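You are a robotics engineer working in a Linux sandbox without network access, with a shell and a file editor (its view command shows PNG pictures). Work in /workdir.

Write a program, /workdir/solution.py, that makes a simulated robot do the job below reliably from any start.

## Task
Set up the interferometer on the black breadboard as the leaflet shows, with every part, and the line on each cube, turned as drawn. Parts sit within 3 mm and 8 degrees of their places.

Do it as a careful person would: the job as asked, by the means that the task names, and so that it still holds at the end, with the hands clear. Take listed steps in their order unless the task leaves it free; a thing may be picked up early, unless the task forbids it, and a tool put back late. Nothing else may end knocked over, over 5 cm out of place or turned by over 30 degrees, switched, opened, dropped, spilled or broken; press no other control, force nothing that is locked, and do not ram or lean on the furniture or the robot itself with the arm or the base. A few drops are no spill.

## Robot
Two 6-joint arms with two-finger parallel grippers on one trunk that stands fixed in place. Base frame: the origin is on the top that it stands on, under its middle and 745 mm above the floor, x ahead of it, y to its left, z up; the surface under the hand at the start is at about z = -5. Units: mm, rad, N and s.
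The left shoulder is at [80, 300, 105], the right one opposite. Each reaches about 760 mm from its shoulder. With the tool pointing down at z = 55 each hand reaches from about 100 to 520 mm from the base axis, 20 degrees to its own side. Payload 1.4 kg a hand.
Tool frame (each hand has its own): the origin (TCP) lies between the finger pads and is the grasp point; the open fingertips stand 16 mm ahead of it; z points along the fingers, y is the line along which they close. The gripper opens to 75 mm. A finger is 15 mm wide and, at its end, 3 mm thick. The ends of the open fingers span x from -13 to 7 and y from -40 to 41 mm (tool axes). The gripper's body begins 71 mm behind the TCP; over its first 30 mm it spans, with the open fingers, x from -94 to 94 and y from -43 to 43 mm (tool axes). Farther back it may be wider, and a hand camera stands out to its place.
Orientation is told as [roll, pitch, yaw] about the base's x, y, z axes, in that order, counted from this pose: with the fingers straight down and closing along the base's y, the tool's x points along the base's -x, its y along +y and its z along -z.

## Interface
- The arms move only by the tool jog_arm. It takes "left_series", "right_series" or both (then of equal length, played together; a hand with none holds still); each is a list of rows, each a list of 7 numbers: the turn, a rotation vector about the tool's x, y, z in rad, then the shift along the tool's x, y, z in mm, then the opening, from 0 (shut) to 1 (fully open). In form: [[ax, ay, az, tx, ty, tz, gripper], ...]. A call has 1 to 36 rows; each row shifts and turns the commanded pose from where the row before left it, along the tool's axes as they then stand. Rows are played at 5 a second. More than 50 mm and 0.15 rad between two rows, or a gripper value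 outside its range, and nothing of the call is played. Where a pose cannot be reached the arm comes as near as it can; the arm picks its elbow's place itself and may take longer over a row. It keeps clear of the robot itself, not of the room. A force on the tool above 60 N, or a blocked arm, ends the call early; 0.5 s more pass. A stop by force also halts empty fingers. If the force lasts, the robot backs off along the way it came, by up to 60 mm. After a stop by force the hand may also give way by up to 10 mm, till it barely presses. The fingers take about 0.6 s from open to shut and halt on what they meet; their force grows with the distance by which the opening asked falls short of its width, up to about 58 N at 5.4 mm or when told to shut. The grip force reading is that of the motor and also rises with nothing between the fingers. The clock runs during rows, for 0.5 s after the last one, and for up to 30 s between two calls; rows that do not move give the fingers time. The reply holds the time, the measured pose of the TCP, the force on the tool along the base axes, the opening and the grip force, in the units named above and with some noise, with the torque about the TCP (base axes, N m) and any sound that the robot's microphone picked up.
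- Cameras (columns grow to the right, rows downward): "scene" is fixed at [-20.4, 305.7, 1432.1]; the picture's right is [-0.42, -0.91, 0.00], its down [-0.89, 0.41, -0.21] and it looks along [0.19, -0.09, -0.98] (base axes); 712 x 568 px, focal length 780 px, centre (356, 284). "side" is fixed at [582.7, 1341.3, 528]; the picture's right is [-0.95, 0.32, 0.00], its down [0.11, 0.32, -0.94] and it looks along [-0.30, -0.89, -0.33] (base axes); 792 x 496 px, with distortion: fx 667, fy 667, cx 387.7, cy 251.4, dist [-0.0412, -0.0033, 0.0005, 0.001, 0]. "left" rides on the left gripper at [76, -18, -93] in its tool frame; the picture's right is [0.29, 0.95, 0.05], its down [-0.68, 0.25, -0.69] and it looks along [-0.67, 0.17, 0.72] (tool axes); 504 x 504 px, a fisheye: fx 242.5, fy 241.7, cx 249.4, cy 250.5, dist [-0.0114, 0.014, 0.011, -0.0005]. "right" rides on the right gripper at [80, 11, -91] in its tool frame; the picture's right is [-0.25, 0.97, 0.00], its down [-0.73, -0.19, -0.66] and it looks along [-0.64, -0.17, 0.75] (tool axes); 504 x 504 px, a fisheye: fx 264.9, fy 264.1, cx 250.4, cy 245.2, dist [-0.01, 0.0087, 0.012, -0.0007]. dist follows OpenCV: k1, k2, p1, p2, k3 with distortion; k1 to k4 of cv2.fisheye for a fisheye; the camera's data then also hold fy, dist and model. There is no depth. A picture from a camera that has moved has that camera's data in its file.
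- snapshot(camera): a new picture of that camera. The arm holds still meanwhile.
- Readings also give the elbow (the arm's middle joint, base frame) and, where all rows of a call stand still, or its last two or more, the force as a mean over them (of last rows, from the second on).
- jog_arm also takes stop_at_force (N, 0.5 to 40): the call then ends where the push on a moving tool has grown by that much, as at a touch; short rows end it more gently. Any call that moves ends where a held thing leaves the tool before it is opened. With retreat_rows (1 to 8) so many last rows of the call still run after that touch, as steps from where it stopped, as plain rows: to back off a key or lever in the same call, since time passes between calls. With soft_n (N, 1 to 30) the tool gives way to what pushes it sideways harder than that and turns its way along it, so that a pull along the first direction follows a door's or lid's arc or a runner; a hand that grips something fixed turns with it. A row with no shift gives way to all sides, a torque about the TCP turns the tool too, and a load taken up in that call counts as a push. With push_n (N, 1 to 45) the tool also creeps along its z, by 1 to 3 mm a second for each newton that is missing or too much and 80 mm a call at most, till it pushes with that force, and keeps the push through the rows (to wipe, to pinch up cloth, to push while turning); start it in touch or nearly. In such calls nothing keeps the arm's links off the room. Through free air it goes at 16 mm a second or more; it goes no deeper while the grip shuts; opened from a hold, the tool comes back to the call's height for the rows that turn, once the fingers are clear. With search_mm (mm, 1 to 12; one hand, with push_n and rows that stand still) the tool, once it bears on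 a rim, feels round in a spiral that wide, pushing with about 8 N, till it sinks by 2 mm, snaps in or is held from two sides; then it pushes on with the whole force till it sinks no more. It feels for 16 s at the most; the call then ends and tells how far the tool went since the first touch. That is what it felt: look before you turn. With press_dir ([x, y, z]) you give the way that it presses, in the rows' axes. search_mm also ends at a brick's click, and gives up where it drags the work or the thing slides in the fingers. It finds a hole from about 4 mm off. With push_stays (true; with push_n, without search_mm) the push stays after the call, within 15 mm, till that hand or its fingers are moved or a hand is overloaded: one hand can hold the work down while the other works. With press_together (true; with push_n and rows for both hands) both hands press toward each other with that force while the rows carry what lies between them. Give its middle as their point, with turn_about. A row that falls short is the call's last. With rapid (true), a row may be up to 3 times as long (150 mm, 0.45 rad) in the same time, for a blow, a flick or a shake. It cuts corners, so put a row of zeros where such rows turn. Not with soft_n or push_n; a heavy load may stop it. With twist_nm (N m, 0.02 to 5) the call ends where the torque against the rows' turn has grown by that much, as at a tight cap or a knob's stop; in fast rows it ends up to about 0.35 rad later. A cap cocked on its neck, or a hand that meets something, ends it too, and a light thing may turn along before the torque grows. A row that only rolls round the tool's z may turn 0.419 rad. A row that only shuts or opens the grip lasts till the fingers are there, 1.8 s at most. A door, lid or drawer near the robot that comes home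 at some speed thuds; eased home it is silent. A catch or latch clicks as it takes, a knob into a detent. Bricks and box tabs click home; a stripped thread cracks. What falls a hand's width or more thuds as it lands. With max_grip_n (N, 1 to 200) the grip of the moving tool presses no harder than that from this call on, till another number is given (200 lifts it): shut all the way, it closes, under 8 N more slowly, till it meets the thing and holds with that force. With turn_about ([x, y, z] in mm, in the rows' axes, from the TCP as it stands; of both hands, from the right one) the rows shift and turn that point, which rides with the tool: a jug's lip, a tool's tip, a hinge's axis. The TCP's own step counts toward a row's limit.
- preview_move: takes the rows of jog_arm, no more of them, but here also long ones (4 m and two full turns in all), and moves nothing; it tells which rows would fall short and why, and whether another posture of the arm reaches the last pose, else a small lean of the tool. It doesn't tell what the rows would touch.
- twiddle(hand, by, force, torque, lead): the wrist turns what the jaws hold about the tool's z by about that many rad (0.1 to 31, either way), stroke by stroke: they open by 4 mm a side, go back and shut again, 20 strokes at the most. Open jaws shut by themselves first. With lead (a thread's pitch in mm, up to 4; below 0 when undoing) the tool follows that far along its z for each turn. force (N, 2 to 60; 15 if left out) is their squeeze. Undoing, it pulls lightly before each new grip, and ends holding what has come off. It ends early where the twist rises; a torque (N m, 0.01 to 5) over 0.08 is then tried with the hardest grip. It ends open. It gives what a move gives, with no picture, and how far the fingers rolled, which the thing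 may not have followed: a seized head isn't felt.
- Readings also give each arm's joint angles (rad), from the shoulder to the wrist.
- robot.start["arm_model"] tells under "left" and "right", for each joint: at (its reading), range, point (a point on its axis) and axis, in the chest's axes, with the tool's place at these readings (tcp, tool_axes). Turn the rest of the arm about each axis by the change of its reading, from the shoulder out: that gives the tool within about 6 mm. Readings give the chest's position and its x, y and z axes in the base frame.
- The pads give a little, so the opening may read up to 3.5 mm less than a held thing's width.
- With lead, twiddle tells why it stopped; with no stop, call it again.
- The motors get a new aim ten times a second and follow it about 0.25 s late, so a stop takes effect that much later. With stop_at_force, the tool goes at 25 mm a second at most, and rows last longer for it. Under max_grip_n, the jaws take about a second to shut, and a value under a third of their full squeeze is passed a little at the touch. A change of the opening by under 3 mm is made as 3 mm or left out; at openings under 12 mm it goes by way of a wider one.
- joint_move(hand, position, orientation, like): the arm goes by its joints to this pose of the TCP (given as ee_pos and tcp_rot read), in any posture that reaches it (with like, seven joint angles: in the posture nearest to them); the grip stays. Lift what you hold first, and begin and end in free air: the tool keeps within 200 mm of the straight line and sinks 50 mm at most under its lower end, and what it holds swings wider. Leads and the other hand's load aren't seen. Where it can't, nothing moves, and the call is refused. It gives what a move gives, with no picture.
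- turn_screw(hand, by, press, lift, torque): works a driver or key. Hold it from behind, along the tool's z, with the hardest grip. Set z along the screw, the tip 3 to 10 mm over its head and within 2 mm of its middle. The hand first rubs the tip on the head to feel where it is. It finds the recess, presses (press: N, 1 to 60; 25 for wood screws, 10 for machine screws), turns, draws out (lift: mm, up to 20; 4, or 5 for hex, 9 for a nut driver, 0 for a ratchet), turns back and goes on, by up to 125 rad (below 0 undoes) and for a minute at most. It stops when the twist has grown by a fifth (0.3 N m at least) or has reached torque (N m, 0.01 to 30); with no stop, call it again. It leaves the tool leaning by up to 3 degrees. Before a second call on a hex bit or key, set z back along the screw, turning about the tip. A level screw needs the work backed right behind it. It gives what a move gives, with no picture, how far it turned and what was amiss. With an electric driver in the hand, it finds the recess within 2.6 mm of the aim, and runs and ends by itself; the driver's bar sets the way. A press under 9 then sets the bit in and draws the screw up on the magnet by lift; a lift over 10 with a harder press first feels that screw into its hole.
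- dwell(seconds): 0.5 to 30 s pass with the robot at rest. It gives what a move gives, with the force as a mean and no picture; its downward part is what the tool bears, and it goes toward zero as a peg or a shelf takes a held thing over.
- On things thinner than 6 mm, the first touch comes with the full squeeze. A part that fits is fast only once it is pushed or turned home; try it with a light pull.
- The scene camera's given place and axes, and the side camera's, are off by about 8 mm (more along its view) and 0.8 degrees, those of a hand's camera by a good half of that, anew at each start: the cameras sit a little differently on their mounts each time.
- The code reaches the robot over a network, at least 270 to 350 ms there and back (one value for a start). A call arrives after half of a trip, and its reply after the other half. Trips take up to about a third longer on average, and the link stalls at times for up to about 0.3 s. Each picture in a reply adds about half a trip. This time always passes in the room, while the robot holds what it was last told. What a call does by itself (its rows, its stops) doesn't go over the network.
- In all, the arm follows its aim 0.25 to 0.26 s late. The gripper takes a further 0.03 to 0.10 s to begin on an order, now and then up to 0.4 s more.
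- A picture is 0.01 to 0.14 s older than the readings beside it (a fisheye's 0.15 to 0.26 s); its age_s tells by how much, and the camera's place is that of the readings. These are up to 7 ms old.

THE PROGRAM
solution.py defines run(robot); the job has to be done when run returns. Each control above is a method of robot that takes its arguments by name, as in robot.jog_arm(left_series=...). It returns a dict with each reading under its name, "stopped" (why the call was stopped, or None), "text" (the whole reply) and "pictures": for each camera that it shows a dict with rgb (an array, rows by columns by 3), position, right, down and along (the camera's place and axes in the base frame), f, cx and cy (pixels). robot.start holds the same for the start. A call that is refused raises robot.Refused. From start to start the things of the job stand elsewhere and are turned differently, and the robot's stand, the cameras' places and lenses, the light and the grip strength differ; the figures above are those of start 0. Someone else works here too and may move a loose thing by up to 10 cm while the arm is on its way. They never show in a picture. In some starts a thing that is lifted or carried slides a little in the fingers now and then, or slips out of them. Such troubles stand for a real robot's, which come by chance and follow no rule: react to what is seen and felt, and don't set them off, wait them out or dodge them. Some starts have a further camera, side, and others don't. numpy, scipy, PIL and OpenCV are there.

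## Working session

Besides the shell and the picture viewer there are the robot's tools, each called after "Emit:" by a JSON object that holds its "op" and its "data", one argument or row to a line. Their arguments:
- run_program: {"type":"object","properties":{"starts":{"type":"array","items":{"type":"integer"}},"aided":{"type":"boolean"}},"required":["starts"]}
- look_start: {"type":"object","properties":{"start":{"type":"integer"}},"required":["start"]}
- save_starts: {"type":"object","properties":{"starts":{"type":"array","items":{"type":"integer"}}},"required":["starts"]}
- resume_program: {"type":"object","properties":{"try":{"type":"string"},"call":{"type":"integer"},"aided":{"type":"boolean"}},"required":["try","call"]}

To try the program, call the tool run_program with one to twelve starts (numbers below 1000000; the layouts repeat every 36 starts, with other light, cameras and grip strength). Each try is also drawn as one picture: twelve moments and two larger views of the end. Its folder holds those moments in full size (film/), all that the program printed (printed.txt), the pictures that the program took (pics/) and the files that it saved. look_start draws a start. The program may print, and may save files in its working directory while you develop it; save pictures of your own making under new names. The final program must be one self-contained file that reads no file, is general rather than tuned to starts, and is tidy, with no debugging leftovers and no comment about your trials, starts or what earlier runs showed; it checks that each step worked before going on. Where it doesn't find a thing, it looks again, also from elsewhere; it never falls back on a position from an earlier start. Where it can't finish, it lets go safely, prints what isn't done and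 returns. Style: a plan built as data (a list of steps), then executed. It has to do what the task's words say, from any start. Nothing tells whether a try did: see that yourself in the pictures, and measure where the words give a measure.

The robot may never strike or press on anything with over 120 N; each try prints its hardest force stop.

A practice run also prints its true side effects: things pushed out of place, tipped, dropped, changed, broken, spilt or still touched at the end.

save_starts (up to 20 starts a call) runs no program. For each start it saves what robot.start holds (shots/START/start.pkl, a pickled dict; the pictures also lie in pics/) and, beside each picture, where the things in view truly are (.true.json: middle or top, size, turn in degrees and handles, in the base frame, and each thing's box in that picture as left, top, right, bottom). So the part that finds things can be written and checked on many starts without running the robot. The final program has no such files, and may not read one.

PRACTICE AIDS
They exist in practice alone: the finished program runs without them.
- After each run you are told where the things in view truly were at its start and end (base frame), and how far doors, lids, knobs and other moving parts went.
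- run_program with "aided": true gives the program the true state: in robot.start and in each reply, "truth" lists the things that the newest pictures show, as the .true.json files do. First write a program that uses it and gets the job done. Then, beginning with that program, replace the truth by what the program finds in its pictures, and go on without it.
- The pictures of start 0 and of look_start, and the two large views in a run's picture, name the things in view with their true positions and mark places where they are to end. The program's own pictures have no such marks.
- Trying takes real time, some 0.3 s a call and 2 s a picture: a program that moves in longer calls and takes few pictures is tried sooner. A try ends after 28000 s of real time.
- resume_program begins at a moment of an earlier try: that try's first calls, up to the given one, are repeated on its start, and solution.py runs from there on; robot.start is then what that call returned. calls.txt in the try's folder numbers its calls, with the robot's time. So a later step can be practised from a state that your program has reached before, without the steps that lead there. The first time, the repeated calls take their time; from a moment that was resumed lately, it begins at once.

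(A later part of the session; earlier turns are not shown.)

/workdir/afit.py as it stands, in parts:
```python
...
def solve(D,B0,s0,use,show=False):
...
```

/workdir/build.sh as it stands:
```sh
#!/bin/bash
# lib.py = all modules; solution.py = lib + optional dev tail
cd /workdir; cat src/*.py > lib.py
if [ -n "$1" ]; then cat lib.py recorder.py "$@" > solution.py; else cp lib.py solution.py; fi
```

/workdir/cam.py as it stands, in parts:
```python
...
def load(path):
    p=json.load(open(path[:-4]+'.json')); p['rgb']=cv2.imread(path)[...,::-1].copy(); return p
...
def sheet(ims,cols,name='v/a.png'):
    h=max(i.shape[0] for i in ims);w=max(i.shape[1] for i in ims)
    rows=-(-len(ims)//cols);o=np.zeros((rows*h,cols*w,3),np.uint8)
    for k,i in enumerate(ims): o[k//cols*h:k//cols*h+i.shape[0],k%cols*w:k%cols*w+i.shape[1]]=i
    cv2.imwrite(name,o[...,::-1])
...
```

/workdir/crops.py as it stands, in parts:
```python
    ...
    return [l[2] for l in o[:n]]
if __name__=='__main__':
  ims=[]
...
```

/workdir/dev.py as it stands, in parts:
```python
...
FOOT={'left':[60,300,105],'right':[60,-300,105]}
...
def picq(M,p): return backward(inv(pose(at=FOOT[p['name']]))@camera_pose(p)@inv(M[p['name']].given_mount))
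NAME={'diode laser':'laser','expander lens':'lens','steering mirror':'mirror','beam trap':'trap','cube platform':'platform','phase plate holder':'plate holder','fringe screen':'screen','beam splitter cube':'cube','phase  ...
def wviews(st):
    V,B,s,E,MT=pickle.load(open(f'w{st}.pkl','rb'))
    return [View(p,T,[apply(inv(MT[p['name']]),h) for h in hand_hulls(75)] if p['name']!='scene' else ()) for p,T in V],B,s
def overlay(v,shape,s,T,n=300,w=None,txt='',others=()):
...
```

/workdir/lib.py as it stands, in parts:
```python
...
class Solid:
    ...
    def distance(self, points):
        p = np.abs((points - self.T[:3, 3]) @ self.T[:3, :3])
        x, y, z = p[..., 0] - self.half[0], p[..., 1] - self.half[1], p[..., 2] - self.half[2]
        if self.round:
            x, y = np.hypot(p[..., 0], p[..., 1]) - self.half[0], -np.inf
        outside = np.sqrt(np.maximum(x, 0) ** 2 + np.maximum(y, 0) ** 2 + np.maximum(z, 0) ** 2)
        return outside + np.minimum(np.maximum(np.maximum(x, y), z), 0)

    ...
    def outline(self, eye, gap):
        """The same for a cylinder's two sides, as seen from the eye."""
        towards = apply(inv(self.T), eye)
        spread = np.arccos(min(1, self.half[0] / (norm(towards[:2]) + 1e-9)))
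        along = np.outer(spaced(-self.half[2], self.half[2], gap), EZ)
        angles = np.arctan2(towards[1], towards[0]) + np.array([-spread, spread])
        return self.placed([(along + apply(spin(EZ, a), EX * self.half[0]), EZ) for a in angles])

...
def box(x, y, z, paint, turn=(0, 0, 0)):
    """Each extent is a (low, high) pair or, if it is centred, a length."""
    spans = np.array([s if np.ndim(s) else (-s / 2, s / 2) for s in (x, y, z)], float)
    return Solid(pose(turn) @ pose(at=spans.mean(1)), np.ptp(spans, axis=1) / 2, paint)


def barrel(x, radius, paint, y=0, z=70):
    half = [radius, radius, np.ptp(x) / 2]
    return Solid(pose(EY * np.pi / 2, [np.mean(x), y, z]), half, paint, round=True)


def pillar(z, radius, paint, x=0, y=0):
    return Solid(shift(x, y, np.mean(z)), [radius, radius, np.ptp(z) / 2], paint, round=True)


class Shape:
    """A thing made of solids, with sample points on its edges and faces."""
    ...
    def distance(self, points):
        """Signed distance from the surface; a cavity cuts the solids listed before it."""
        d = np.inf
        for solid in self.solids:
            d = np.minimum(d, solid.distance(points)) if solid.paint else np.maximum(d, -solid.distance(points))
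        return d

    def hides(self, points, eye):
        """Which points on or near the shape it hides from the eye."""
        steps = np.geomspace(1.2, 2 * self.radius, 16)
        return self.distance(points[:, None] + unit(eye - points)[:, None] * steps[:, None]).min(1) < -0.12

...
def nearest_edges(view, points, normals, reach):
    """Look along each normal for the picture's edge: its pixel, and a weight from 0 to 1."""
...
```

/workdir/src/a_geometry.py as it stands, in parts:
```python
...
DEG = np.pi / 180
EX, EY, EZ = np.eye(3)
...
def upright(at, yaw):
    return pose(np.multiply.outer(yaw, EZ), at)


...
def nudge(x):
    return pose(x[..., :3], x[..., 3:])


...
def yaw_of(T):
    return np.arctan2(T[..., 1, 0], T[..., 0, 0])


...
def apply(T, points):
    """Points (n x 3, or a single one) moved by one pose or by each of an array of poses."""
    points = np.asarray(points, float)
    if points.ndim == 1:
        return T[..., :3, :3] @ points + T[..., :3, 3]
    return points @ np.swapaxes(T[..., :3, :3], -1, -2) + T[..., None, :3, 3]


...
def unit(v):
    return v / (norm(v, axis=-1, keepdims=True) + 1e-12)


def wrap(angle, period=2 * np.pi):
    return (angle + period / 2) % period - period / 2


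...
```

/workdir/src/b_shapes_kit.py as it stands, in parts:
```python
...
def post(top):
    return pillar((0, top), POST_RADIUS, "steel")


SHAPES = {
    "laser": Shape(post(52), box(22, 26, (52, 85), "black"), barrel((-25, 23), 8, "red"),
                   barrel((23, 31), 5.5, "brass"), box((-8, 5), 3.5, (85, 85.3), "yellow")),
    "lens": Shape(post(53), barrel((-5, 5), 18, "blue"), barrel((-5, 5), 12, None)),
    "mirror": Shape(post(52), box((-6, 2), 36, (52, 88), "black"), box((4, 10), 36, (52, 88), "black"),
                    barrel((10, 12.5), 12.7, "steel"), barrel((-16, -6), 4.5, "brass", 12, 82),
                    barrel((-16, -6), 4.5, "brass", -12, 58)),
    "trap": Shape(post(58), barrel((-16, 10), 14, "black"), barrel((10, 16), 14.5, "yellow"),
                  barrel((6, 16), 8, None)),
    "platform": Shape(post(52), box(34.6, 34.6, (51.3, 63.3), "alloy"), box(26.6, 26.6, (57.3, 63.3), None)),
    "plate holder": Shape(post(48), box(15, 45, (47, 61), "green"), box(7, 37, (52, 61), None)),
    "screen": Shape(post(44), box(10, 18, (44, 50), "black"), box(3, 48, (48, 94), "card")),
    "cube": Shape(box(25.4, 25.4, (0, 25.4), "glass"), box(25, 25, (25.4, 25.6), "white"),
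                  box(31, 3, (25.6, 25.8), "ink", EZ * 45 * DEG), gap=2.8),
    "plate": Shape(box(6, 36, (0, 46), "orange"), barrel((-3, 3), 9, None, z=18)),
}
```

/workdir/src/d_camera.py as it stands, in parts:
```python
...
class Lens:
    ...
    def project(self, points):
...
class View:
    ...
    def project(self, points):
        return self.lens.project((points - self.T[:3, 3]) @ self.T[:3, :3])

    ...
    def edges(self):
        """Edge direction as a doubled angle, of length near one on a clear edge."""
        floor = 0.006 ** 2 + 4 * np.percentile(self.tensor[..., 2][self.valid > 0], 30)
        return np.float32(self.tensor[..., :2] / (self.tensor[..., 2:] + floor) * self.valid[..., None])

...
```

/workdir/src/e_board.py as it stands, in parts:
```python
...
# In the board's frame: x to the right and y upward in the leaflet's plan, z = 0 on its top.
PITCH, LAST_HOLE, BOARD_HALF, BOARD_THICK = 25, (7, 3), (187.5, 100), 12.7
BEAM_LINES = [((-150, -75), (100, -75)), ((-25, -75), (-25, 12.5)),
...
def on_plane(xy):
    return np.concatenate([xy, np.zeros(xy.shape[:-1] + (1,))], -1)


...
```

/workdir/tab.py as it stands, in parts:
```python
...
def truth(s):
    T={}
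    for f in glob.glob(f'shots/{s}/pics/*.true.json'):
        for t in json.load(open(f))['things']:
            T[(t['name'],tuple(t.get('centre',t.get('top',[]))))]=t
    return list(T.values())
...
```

View /workdir/v/a.png

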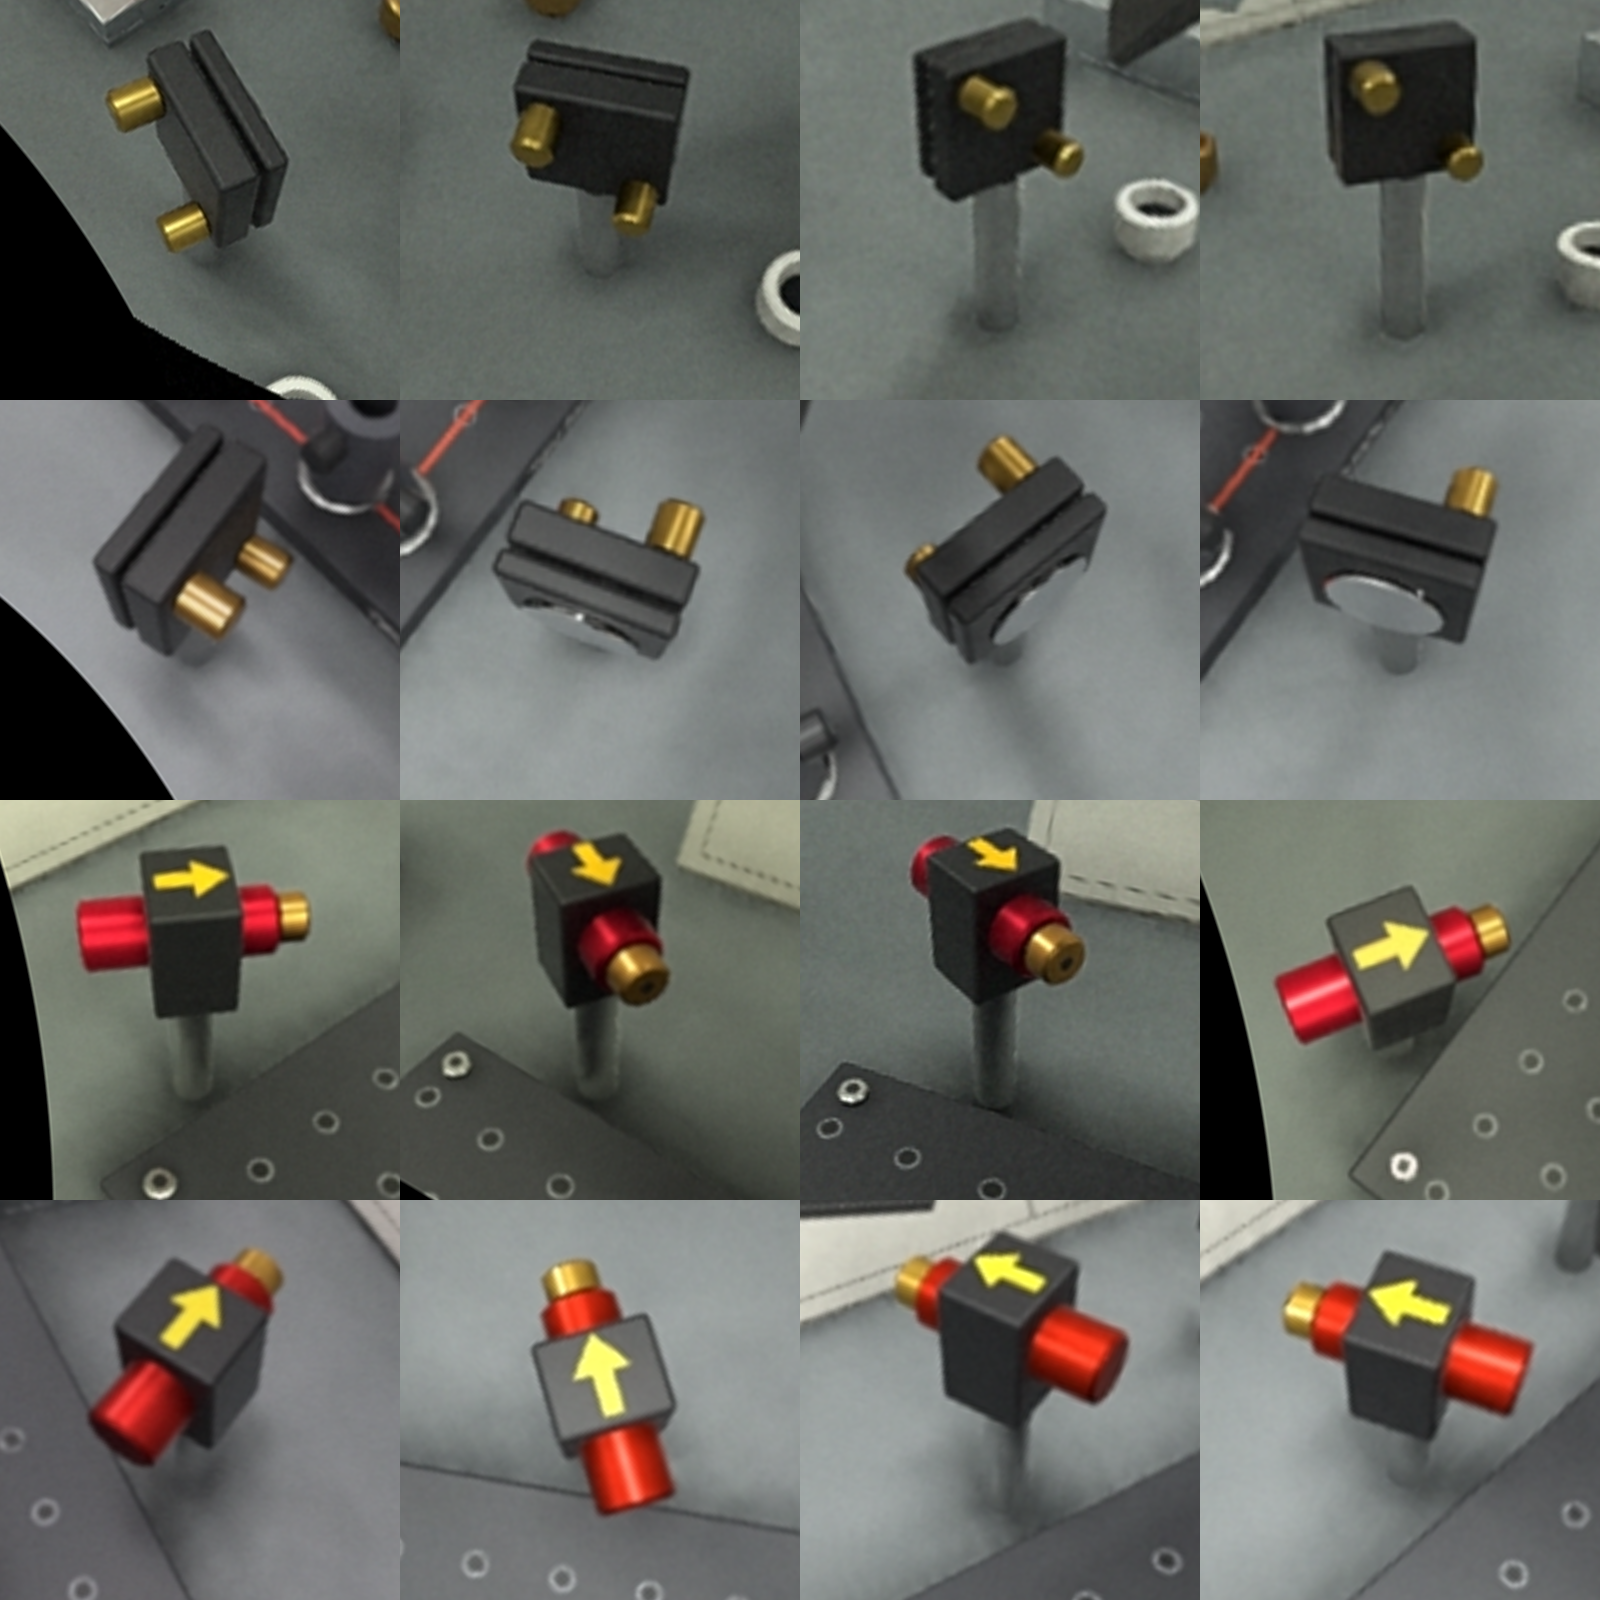

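```bash
cd /workdir && cat > dimfit.py <<'E'
from dev import *
def raw(sh,eye):
    pcs=[s.edges(sh.gap) for s in sh.solids]+[s.outline(eye,sh.gap) for s in sh.solids if s.round and s.paint]
    return np.vstack([p for p,_ in pcs]),np.vstack([a for _,a in pcs])
class Light(Shape):
    def __init__(s,*so,gap=2.13): s.solids=so;s.gap=gap;s.radius=55
def fitdims(make,p0,inst,prior=1.5,reaches=(2.5,2,2,1.5,1.5,1.2,1.2),fr=(0,0,.1,3,3,.7)):
    """inst: list of [T,views,s(,freedom)]"""
    keys=list(p0);p=np.array([p0[k] for k in keys],float);pp=p.copy();n=len(p);X=np.zeros((len(inst),6))
    mk_=lambda p:Light(*make(**dict(zip(keys,p))))
    for reach in reaches:
        N=n+6*len(inst);A=np.zeros((N,N));b=np.zeros(N);A[:n,:n]=np.eye(n)/prior**2;b[:n]=(pp-p)/prior**2
        sh=mk_(p);shs=[mk_(p+1e-5*e) for e in np.eye(n)];allg=[]
        for k,it in enumerate(inst):
            T0,vs,s=it[:3];f=np.array(it[3] if len(it)>3 else fr);sl=np.r_[:n,n+6*k:n+6*k+6]
            A[n+6*k:n+6*k+6,n+6*k:n+6*k+6]+=np.eye(6);b[n+6*k:n+6*k+6]-=X[k]
            T=T0@nudge(X[k]*f);Ts=T0@nudge((X[k]+1e-4*np.eye(6))*f)
            for v in vs:
                eye=apply(inv(T),v.T[:3,3])/s;P,al=raw(sh,eye)
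                m=(np.abs(sh.distance(P))<.2)&~sh.hides(P,eye)&(np.abs(np.sum(unit(eye-P)*al,1))<.95)
                Wd=apply(T,P[m]*s);st=unit(v.project(Wd+.5*al[m]@T[:3,:3].T)-v.project(Wd));nr=np.c_[-st[:,1],st[:,0]]
                fo,w=nearest_edges(v,Wd,nr,reach);g=lambda Q:np.sum((v.project(Q)-fo)*nr,-1);g0=g(Wd)
                J=np.vstack([[(g(apply(T,raw(q,eye)[0][m]*s))-g0)/1e-5 for q in shs],(g(apply(Ts,P[m]*s))-g0)/1e-4])
                w=w/(1+(g0/(.4*reach))**2);A[np.ix_(sl,sl)]+=(J*w)@J.T;b[sl]-=J@(w*g0);allg+=list(np.abs(g0[w>0]))
        d=np.linalg.solve(A,b);p=p+d[:n];X+=d[n:].reshape(-1,6)
    sd=np.sqrt(np.diag(inv(A)))
    print(' '.join(f'{k}={v:.2f}({e:.2f})' for k,v,e in zip(keys,p,sd)),'med',np.median(allg).round(2),'dz',X[:,5]*fr[5])
    return Shape(*make(**dict(zip(keys,p)))),[it[0]@nudge(x*np.array(it[3] if len(it)>3 else fr)) for it,x in zip(inst,X)]
P=lambda top,r:pillar((0,top),r,'steel')
DEF={
'laser':(lambda pr,x0,x1,w,z0,z1,b0,b1,br,n1,nr,zc:(P(z0,pr),box((x0,x1),w,(z0,z1),'black'),barrel((b0,b1),br,'red',z=zc),barrel((b1,n1),nr,'brass',z=zc)),
  dict(pr=6.2,x0=-11,x1=11,w=26,z0=52,z1=85,b0=-26,b1=21,br=8.5,n1=29,nr=5.5,zc=70)),
'mirror':(lambda pr,x0,x1,x2,x3,w,z0,z1,m1,mr,k0,kr,ky,kz,zc,w2:(P(z0,pr),box((x0,x1),w,(z0,z1),'black'),box((x2,x3),w2,(zc-w2/2,zc+w2/2),'black'),barrel((x3,m1),mr,'steel',z=zc),barrel((k0,x0),kr,'brass',ky,zc+kz),barrel((k0,x0),kr,'brass',-ky,zc-kz)),
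  dict(pr=6.2,x0=-6,x1=2,x2=4,x3=10,w=36,z0=52,z1=88,m1=11.5,mr=12.7,k0=-16,kr=4.5,ky=11,kz=11,zc=70,w2=36)),
'trap':(lambda pr,x0,x1,x2,r,r2,ri,zc:(P(58,pr),barrel((x0,x1),r,'black',z=zc),barrel((x1,x2),r2,'yellow',z=zc),barrel((6,x2),ri,None,z=zc)),dict(pr=6.2,x0=-16,x1=10,x2=16,r=14,r2=14.5,ri=8,zc=70)),
'platform':(lambda pr,w,z0,z1,wi,zf:(P(z0,pr),box(w,w,(z0,z1),'alloy'),box(wi,wi,(zf,z1),None)),dict(pr=6.2,w=34.6,z0=51.3,z1=63.3,wi=26.6,zf=57.3)),
'plate holder':(lambda pr,d,w,z0,z1,di,wi:(P(z0,pr),box(d,w,(z0,z1),'green'),box(di,wi,(50,z1),None)),dict(pr=6.2,d=15,w=45,z0=47,z1=61,di=7,wi=37)),
'screen':(lambda pr,d,w,z0,z1,t,cw,c0,c1:(P(z0,pr),box(d,w,(z0,z1),'black'),box(t,cw,(c0,c1),'card')),dict(pr=6.2,d=10,w=18,z0=44,z1=50,t=3,cw=48,c0=48,c1=94)),
'cube':(lambda w,h,l,t:(box(w,w,(0,h),'glass'),box(l,t,(h,h+.1),'ink',EZ*45*DEG)),dict(w=25.4,h=25.4,l=31,t=3)),
'plate':(lambda t,w,h,r,z:(box(t,w,(11,h),'orange'),barrel((-t/2,t/2),r,None,z=z)),dict(t=6,w=36,h=46,r=9,z=20)),
'lens':(lambda pr,t,r,ri,zc:(P(53,pr),barrel((-t,t),r,'blue',z=zc),barrel((-t,t),ri,None,z=zc)),dict(pr=6.2,t=5,r=18,ri=12,zc=70)),
}
if __name__=='__main__':
  import sys
  res=pickle.load(open('res.pkl','rb'));W={st:wviews(st) for st in (20,24)};ims=[]
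  for k in sys.argv[1:] or res:
    inst=[[T,[W[st][0][i] for i in ix],W[st][2]] for _,st,T,ix in sorted(res[k],key=lambda a:a[0])]
    print(k);sh,Ts=fitdims(*DEF[k],inst)
    ims+=[overlay(inst[0][1][i],sh,inst[0][2],Ts[0],400,2*sh.radius) for i in (0,-2)]
  cam.sheet(ims,4)
E
python3 dimfit.py
```

```text
laser
pr=5.65(0.05) x0=-10.58(0.08) x1=10.47(0.08) w=25.14(0.07) z0=51.10(0.27) z1=84.34(0.26) b0=-26.54(0.10) b1=20.50(0.12) br=8.39(0.04) n1=28.43(0.12) nr=6.01(0.07) zc=70.19(0.26) med 0.32 dz [0.7  0.46]
platform
pr=6.03(0.04) w=34.51(0.04) z0=50.39(0.22) z1=62.35(0.21) wi=27.05(0.05) zf=56.79(0.22) med 0.25 dz [0.81 0.78 1.01]
mirror
pr=6.11(0.03) x0=-5.65(0.05) x1=2.46(0.05) x2=4.69(0.05) x3=9.13(0.05) w=35.05(0.06) z0=52.21(0.17) z1=86.65(0.15) m1=11.05(0.06) mr=12.64(0.05) k0=-16.50(0.07) kr=4.46(0.04) ky=10.93(0.04) kz=10.82(0.06) zc=69.43(0.15) w2=34.63(0.06) med 0.36 dz [0.62 1.5  1.1  1.09]
plate holder
pr=5.72(0.06) d=14.57(0.05) w=44.67(0.09) z0=46.04(0.19) z1=60.88(0.17) di=6.84(0.07) wi=37.20(0.16) med 0.31 dz [0.21 0.25]
screen
pr=6.53(0.07) d=12.04(0.12) w=21.41(0.17) z0=44.31(0.34) z1=51.05(0.36) t=4.05(0.05) cw=47.84(0.08) c0=50.42(0.36) c1=93.39(0.33) med 0.33 dz [0.56 0.26]
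trap
pr=6.22(0.05) x0=-14.50(0.07) x1=10.64(0.06) x2=17.11(0.07) r=14.07(0.04) r2=14.27(0.04) ri=7.72(0.09) zc=69.53(0.28) med 0.3 dz [0.61 0.61]
cube
w=24.83(0.05) h=25.77(0.15) l=29.39(0.26) t=3.23(0.07) med 0.26 dz [-0.17 -0.2  -0.34]
plate
t=5.79(0.10) w=35.21(0.15) h=47.01(0.17) r=9.50(0.11) z=21.21(0.21) med 0.36 dz [-1.33]
```

View /workdir/v/a.png

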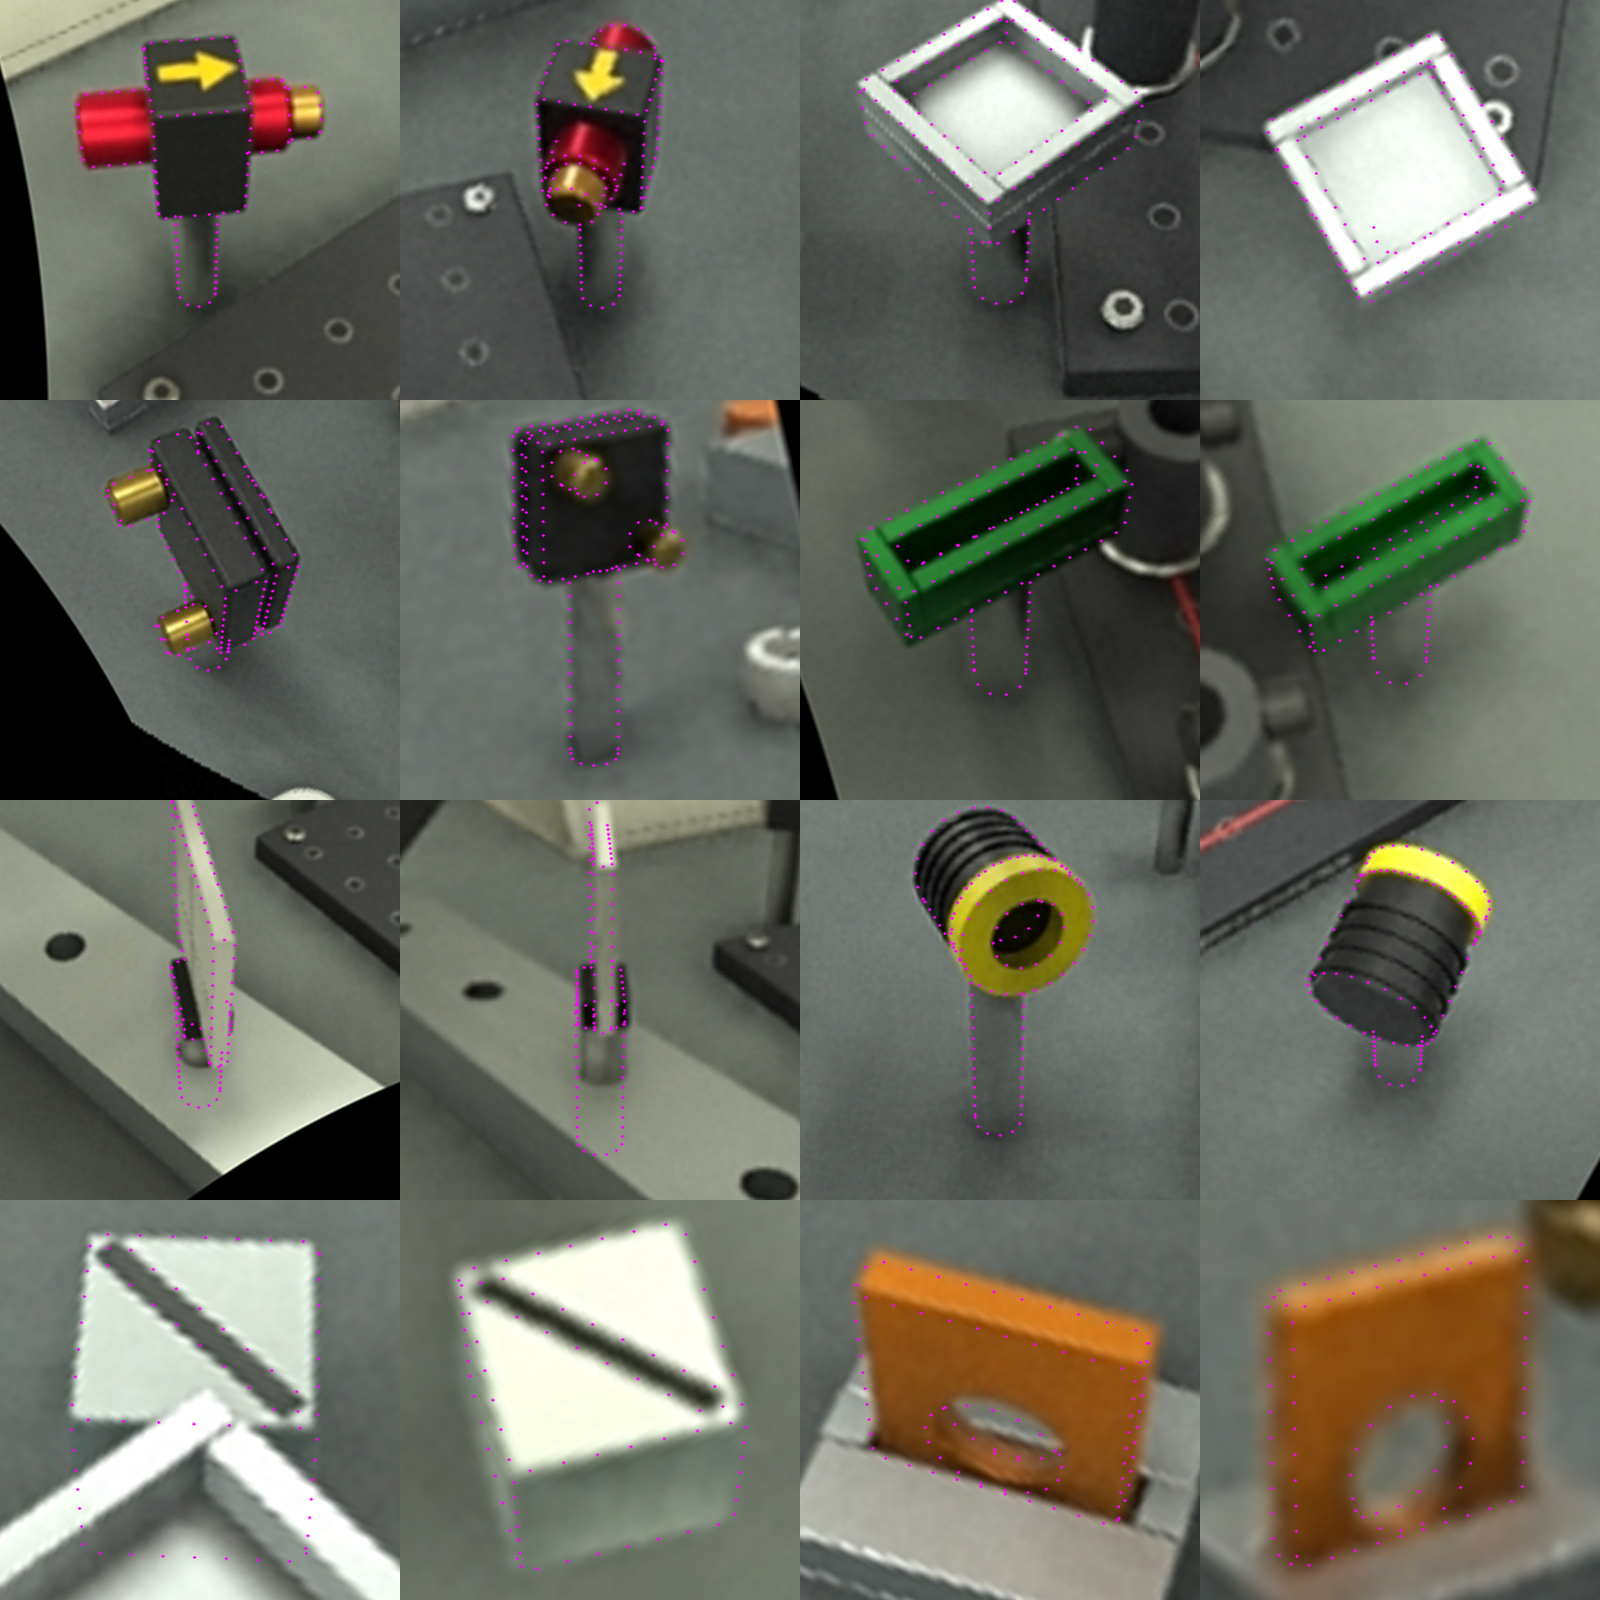

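```bash
cd /workdir && python3 - <<'E'
import re
s=open('src/b_shapes_kit.py').read()
i=s.index('SHAPES = {')
s=s[:i].replace('6.35','6.0')+'''SHAPES = {
    "laser": Shape(post(52), box(21.1, 25.2, (51.4, 84.6), "black"), barrel((-26.5, 20.5), 8.4, "red"),
                   barrel((20.5, 28.5), 6, "brass"), box((-8, 5), 4, (84.6, 85), "yellow")),
    "lens": Shape(post(53), barrel((-5, 5), 18, "blue"), barrel((-5, 5), 12, None)),
    "mirror": Shape(post(53), box((-5.6, 2.5), 35, (52.5, 87.5), "black"),
                    box((4.7, 9.1), 34.8, (52.6, 87.4), "black"), barrel((9.1, 11.1), 12.6, "steel"),
                    barrel((-16.5, -5.6), 4.5, "brass", 11, 81), barrel((-16.5, -5.6), 4.5, "brass", -11, 59)),
    "trap": Shape(post(58), barrel((-14.6, 10.7), 14, "black"), barrel((10.7, 17), 14.3, "yellow"),
                  barrel((9, 17), 7.8, None)),
    "platform": Shape(post(52), box(34.4, 34.4, (51.2, 63), "alloy"), box(27, 27, (57.3, 63), None)),
    "plate holder": Shape(post(47), box(14.6, 44.6, (46.2, 60.9), "green"), box(7, 37.2, (50, 60.9), None)),
    "screen": Shape(post(45), box(12, 21.4, (44.4, 51.4), "black"), box(4, 47.8, (50.4, 93.7), "card")),
    "cube": Shape(box(24.9, 24.9, (0, 25.3), "glass"), box(24.6, 24.6, (25.3, 25.5), "white"),
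                  box(29.5, 3.2, (25.5, 25.7), "ink", EZ * 45 * DEG), gap=2.8),
    "plate": Shape(box(5.8, 35.4, (0, 45.8), "orange"), barrel((-2.9, 2.9), 9.5, None, z=20)),
}


'''
open('src/b_shapes_kit.py','w').write(s)
E
sed -i 's/(187.5, 100), 12.7/(187.5, 100), 12/' src/e_board.py; ./build.sh
cat > t9.py <<'E'
from dev import *
import collections
BD=pickle.load(open('boards.pkl','rb'))
by=collections.defaultdict(list)
def boxd(t,p):
    q=np.abs(apply(inv(upright(t['centre'],t['yaw']*DEG)),p)[:2])-np.array(t['size'][:2])/2
    return norm(np.maximum(q,0))
for st in tab.S:
    if st>35: continue
    B,s=BD[st][:2];TT=tab.truth(st);o=[]
    se=apply(B,on_plane(np.array([(-150,-75),(162.5,12.5),(100,75),(-25,12.5)])*s))
    dl=[norm(se[:,:2]-FOOT[h][:2],axis=1).round().astype(int) for h in FOOT]
    for t in TT:
        k=NAME.get(t['name']);c=np.array(t['centre'],float)
        by[t['name']].append([*apply(inv(B),c)[:2],t['foot_top_z'][1]-min(u['foot_top_z'][0] for u in TT),wrap(t['yaw']-yaw_of(B)/DEG,360)])
        if not k: continue
        d=[norm(c[:2]-FOOT[h][:2]) for h in FOOT]
        o.append(f"{k[:4]}{d[0]/10:.0f}/{d[1]/10:.0f}")
        for u in TT:
            if u is not t: by['d',k if k in('cube','plate') else 'post',u['name'] if u['name'] not in NAME else 'part'].append(boxd(u,c))
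    print(st,dl[0]//10,dl[1]//10,' '.join(o))
for k,v in sorted(by.items(),key=str):
    v=np.array(v)
    if k[0]=='d': print(k,np.sort(v)[:6].round())
    else: print(k,len(v),v.min(0).round(),np.median(v,0).round(),v.max(0).round())
E
python3 t9.py
```

```text
0 [22 37 39 29] [68 44 52 60] lase31/86 lens44/59 plat63/46 plat49/28 mirr16/49 mirr55/27 plat50/55 scre35/79 trap41/63 cube53/51 cube46/15 plat41/73
2 [23 52 50 37] [44 26 34 38] lase25/71 lens72/14 plat74/41 plat82/45 mirr47/50 mirr49/17 plat15/46 scre33/56 trap33/32 cube71/31 cube40/22 plat62/32
3 [35 69 65 51] [31 25 31 28] lase47/47 lens82/24 plat81/28 plat37/27 mirr82/43 mirr57/38 plat37/23 scre32/46 trap33/61 cube75/41 cube85/35 plat64/40
4 [19 39 40 29] [66 42 51 58] lase60/42 lens64/31 plat44/78 plat39/67 mirr30/38 mirr46/88 plat45/52 scre24/75 trap75/52 cube55/34 cube46/18 plat47/67
5 [26 54 53 40] [45 29 37 40] lase52/55 lens43/17 plat44/79 plat80/43 mirr27/62 mirr72/19 plat19/44 scre34/59 trap19/42 cube46/20 cube59/46 plat76/48
6 [21 37 39 29] [67 43 51 58] lase32/35 lens12/66 plat46/59 plat52/50 mirr54/88 mirr20/43 plat40/92 scre37/82 trap37/77 cube62/50 cube42/20 plat53/26
7 [18 31 33 24] [72 46 55 63] lase24/36 lens41/47 plat51/88 plat48/29 mirr39/83 mirr14/74 plat45/18 scre34/85 trap51/93 cube29/33 cube20/43 plat52/38
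8 [20 49 48 35] [50 31 39 43] lase76/37 lens48/49 plat22/72 plat39/54 mirr63/20 mirr58/23 plat43/78 scre28/63 trap38/65 cube66/35 cube40/20 plat68/30
9 [19 48 46 33] [50 31 39 43] lase35/61 lens46/47 plat52/33 plat74/54 mirr30/33 mirr32/75 plat15/51 scre23/64 trap41/20 cube73/33 cube57/45 plat64/25
10 [17 44 44 31] [58 32 42 49] lase47/46 lens51/83 plat38/81 plat40/21 mirr23/40 mirr70/47 plat13/49 scre29/69 trap44/57 cube53/17 cube71/25 plat61/25
11 [25 55 53 40] [41 20 28 33] lase47/61 lens40/20 plat28/62 plat48/50 mirr16/45 mirr41/20 plat82/27 scre31/51 trap72/35 cube77/22 cube64/31 plat79/38
12 [36 70 66 51] [29 25 30 27] lase76/39 lens72/12 plat37/26 plat48/48 mirr40/20 mirr52/17 plat86/28 scre40/48 trap62/47 cube91/43 cube81/46 plat89/38
13 [15 31 32 22] [67 42 50 58] lase61/41 lens35/26 plat33/67 plat39/86 mirr40/58 mirr45/19 plat18/76 scre31/78 trap35/73 cube48/29 cube62/29 plat58/33
14 [34 20 28 28] [93 64 72 82] lase34/71 lens20/40 plat16/75 plat36/46 mirr23/82 mirr12/71 plat45/96 scre52/108 trap29/89 cube43/63 cube44/49 plat35/54
15 [24 53 51 38] [45 25 34 38] lase54/47 lens80/26 plat19/65 plat41/73 mirr31/30 mirr62/47 plat18/42 scre29/56 trap51/54 cube75/45 cube73/28 plat80/43
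16 [27 58 55 42] [39 20 28 32] lase50/45 lens67/36 plat21/41 plat55/39 mirr69/11 mirr72/37 plat28/37 scre33/56 trap20/58 cube45/17 cube61/42 plat73/18
17 [19 44 44 32] [58 35 44 50] lase44/87 lens43/56 plat33/82 plat60/45 mirr47/17 mirr19/49 plat45/29 scre32/71 trap13/71 cube59/29 cube55/46 plat64/26
18 [12 44 41 27] [53 30 39 45] lase63/20 lens31/64 plat13/48 plat25/73 mirr18/47 mirr39/53 plat72/36 scre21/66 trap50/39 cube43/47 cube48/44 plat63/29
19 [23 41 43 32] [66 42 51 58] lase21/43 lens27/36 plat44/77 plat63/51 mirr43/69 mirr17/64 plat61/37 scre34/77 trap47/92 cube56/23 cube48/18 plat48/65
20 [24 53 52 38] [48 31 39 42] lase41/58 lens17/68 plat49/21 plat50/48 mirr82/34 mirr57/30 plat23/44 scre27/63 trap35/28 cube47/17 cube68/29 plat76/37
21 [13 36 36 25] [61 39 47 54] lase19/67 lens13/51 plat53/28 plat20/40 mirr65/27 mirr60/22 plat29/85 scre24/76 trap38/51 cube32/29 cube56/32 plat33/64
22 [18 40 40 29] [61 40 49 54] lase45/89 lens38/33 plat60/51 plat15/57 mirr40/63 mirr40/70 plat55/33 scre28/73 trap61/35 cube25/40 cube37/28 plat65/44
23 [12 36 36 23] [65 38 48 55] lase46/55 lens30/86 plat37/67 plat48/25 mirr40/75 mirr48/89 plat61/43 scre29/79 trap44/21 cube59/28 cube54/25 plat56/33
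24 [25 56 55 40] [48 29 38 41] lase46/54 lens41/74 plat67/19 plat27/68 mirr53/48 mirr25/39 plat60/40 scre31/62 trap48/16 cube73/46 cube60/50 plat73/33
25 [31 63 60 46] [40 31 38 37] lase77/25 lens81/36 plat21/60 plat48/16 mirr41/19 mirr60/43 plat37/67 scre25/51 trap39/55 cube88/45 cube89/38 plat81/41
26 [19 42 43 31] [63 37 46 53] lase16/57 lens43/33 plat40/64 plat24/42 mirr64/46 mirr19/72 plat48/48 scre36/81 trap48/39 cube57/33 cube46/17 plat61/27
27 [39 24 32 34] [97 70 78 87] lase30/57 lens41/87 plat39/99 plat22/65 mirr48/95 mirr38/51 plat34/94 scre53/108 trap64/121 cube13/52 cube26/43 plat36/74
28 [22 53 51 38] [46 28 36 40] lase75/41 lens57/19 plat50/49 plat20/66 mirr77/27 mirr73/21 plat18/48 scre33/62 trap22/43 cube28/33 cube35/25 plat75/33
29 [31 61 58 45] [40 29 37 37] lase40/22 lens78/26 plat50/44 plat63/39 mirr20/41 mirr57/43 plat89/46 scre27/58 trap47/20 cube80/23 cube77/31 plat82/42
30 [36 66 63 50] [35 30 36 34] lase50/47 lens90/56 plat19/52 plat73/46 mirr56/53 mirr79/24 plat76/17 scre31/42 trap38/62 cube71/51 cube56/20 plat87/36
31 [23 39 41 31] [67 43 51 58] lase14/48 lens36/88 plat21/51 plat17/65 mirr44/16 mirr49/42 plat58/34 scre32/76 trap66/39 cube31/30 cube52/49 plat55/28
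32 [24 42 43 33] [65 42 50 57] lase43/65 plat60/35 plat44/38 mirr51/26 mirr33/29 plat47/76 scre36/77 trap42/69 cube61/44 cube49/54 plat63/97
33 [34 68 65 50] [33 27 34 31] lase85/34 lens54/15 plat37/60 plat21/40 mirr58/42 mirr69/41 plat52/42 scre33/49 trap33/44 cube93/40 cube86/50 plat85/39
34 [21 40 42 31] [65 40 48 56] lase42/62 lens24/41 plat54/19 plat40/21 mirr50/66 mirr45/55 plat34/74 scre33/81 trap65/37 cube54/53 cube54/26 plat62/31
35 [23 55 53 39] [46 28 37 40] lase32/34 lens35/71 plat17/47 plat57/78 mirr38/29 mirr47/52 plat33/27 scre32/62 trap70/45 cube61/44 cube75/19 plat80/38
beam splitter cube 70 [ -36. -281.   23. -179.] [291.  40.  25. -32.] [470. 241.  33. 170.]
beam trap 35 [-389. -227.   69. -165.] [-41.  98.  83.  26.] [423. 257.  91. 176.]
cage plate 1 [856.  56.  12. -16.] [856.  56.  12. -16.] [856.  56.  12. -16.]
cage rod 27 [531. -21. 123. -51.] [599.  55. 126.  -0.] [690. 140. 143.  32.]
cube platform 70 [-383. -311.   58. -170.] [-22.  58.  62.  16.] [407. 323.  70. 173.]
diode laser [[-328. -172.  -93.   82.]
 [-386.   29.   79.   84.]
 [-166. -161.   90.  134.]
 [  86.  137.  150.  334.]
 [ -56.   79.  137.  185.]
 [-106.   81.  125.  183.]]
expander lens 34 [-369. -226.   81. -155.] [ 95. -29.  87.  65.] [449. 242.  94. 176.]
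fringe screen 35 [-307.  -57.   90. -174.] [-244.   33.   97.   37.] [-196.  110.  105.  177.]
head plate 1 [883. 167.  18.  14.] [883. 167.  18.  14.] [883. 167.  18.  14.]
lamp puck 2 [ 499. -138.   28.  -12.] [ 505. -134.   30.    9.] [ 512. -131.   32.   30.]
leaflet 5 [-29. 323. 248.  -3.] [  7. 343. 253.   1.] [ 49. 359. 273.   3.]
objective cell 24 [433.  18.  18. -53.] [482. 109.  18.   2.] [546. 151.  26.  60.]
phase plate holder 35 [-375. -226.   56. -166.] [-77.  -6.  60. -12.] [429. 192.  68. 167.]
phase plate stand 24 [-111.  -38.   15. -163.] [344.  75.  16.   4.] [395. 221.  24. 146.]
phase plate 35 [-334.  -38.   47. -179.] [339.  86.  50. -34.] [404. 271.  58. 177.]
post stand 43 [-308.  -55.   26.  -38.] [-215.   28.   28.    1.] [278. 111.  53. 178.]
steering mirror 70 [-330. -283.   81. -160.] [ 32.  -2.  87. -16.] [461. 261.  94. 180.]
target cell 14 [441. -27.  18. -60.] [485.  16.  18.   5.] [539.  80.  18.  56.]
('d', 'cube', 'cage plate') [411. 538.]
('d', 'cube', 'cage rod') [119. 125. 146. 176. 181. 193.]
('d', 'cube', 'head plate') [480. 611.]
('d', 'cube', 'lamp puck') [ 87. 136. 223. 421.]
('d', 'cube', 'leaflet') [ 40.  41.  51.  73. 102. 165.]
('d', 'cube', 'objective cell') [ 49.  59.  72.  92.  98. 105.]
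('d', 'cube', 'part') [29. 34. 34. 35. 36. 36.]
('d', 'cube', 'phase plate stand') [41. 43. 48. 48. 48. 54.]
('d', 'cube', 'post stand') [33. 34. 42. 47. 50. 52.]
('d', 'cube', 'target cell') [ 41.  47.  48.  75.  78. 100.]
('d', 'plate', 'cage plate') [663.]
('d', 'plate', 'cage rod') [181. 188. 193. 215. 217. 222.]
('d', 'plate', 'head plate') [684.]
('d', 'plate', 'lamp puck') [257. 263.]
('d', 'plate', 'leaflet') [ 68.  86. 227. 318. 338.]
('d', 'plate', 'objective cell') [ 76.  92.  95.  97.  99. 104.]
('d', 'plate', 'part') [41. 43. 50. 51. 53. 54.]
('d', 'plate', 'phase plate stand') [0. 0. 0. 0. 0. 0.]
('d', 'plate', 'post stand') [53. 58. 60. 61. 61. 62.]
('d', 'plate', 'target cell') [ 81.  94. 107. 119. 147. 150.]
('d', 'post', 'cage plate') [411. 501. 614. 795. 876. 973.]
('d', 'post', 'cage rod') [135. 146. 152. 161. 167. 182.]
('d', 'post', 'head plate') [ 440.  543.  666.  816.  890. 1041.]
('d', 'post', 'lamp puck') [139. 183. 189. 422. 437. 467.]
('d', 'post', 'leaflet') [39. 49. 60. 63. 67. 73.]
('d', 'post', 'objective cell') [46. 60. 64. 72. 73. 89.]
('d', 'post', 'part') [25. 33. 33. 34. 35. 36.]
('d', 'post', 'phase plate stand') [41. 43. 48. 51. 53. 54.]
('d', 'post', 'post stand') [0. 0. 0. 0. 0. 0.]
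('d', 'post', 'target cell') [ 51.  61.  70. 104. 104. 115.]
```

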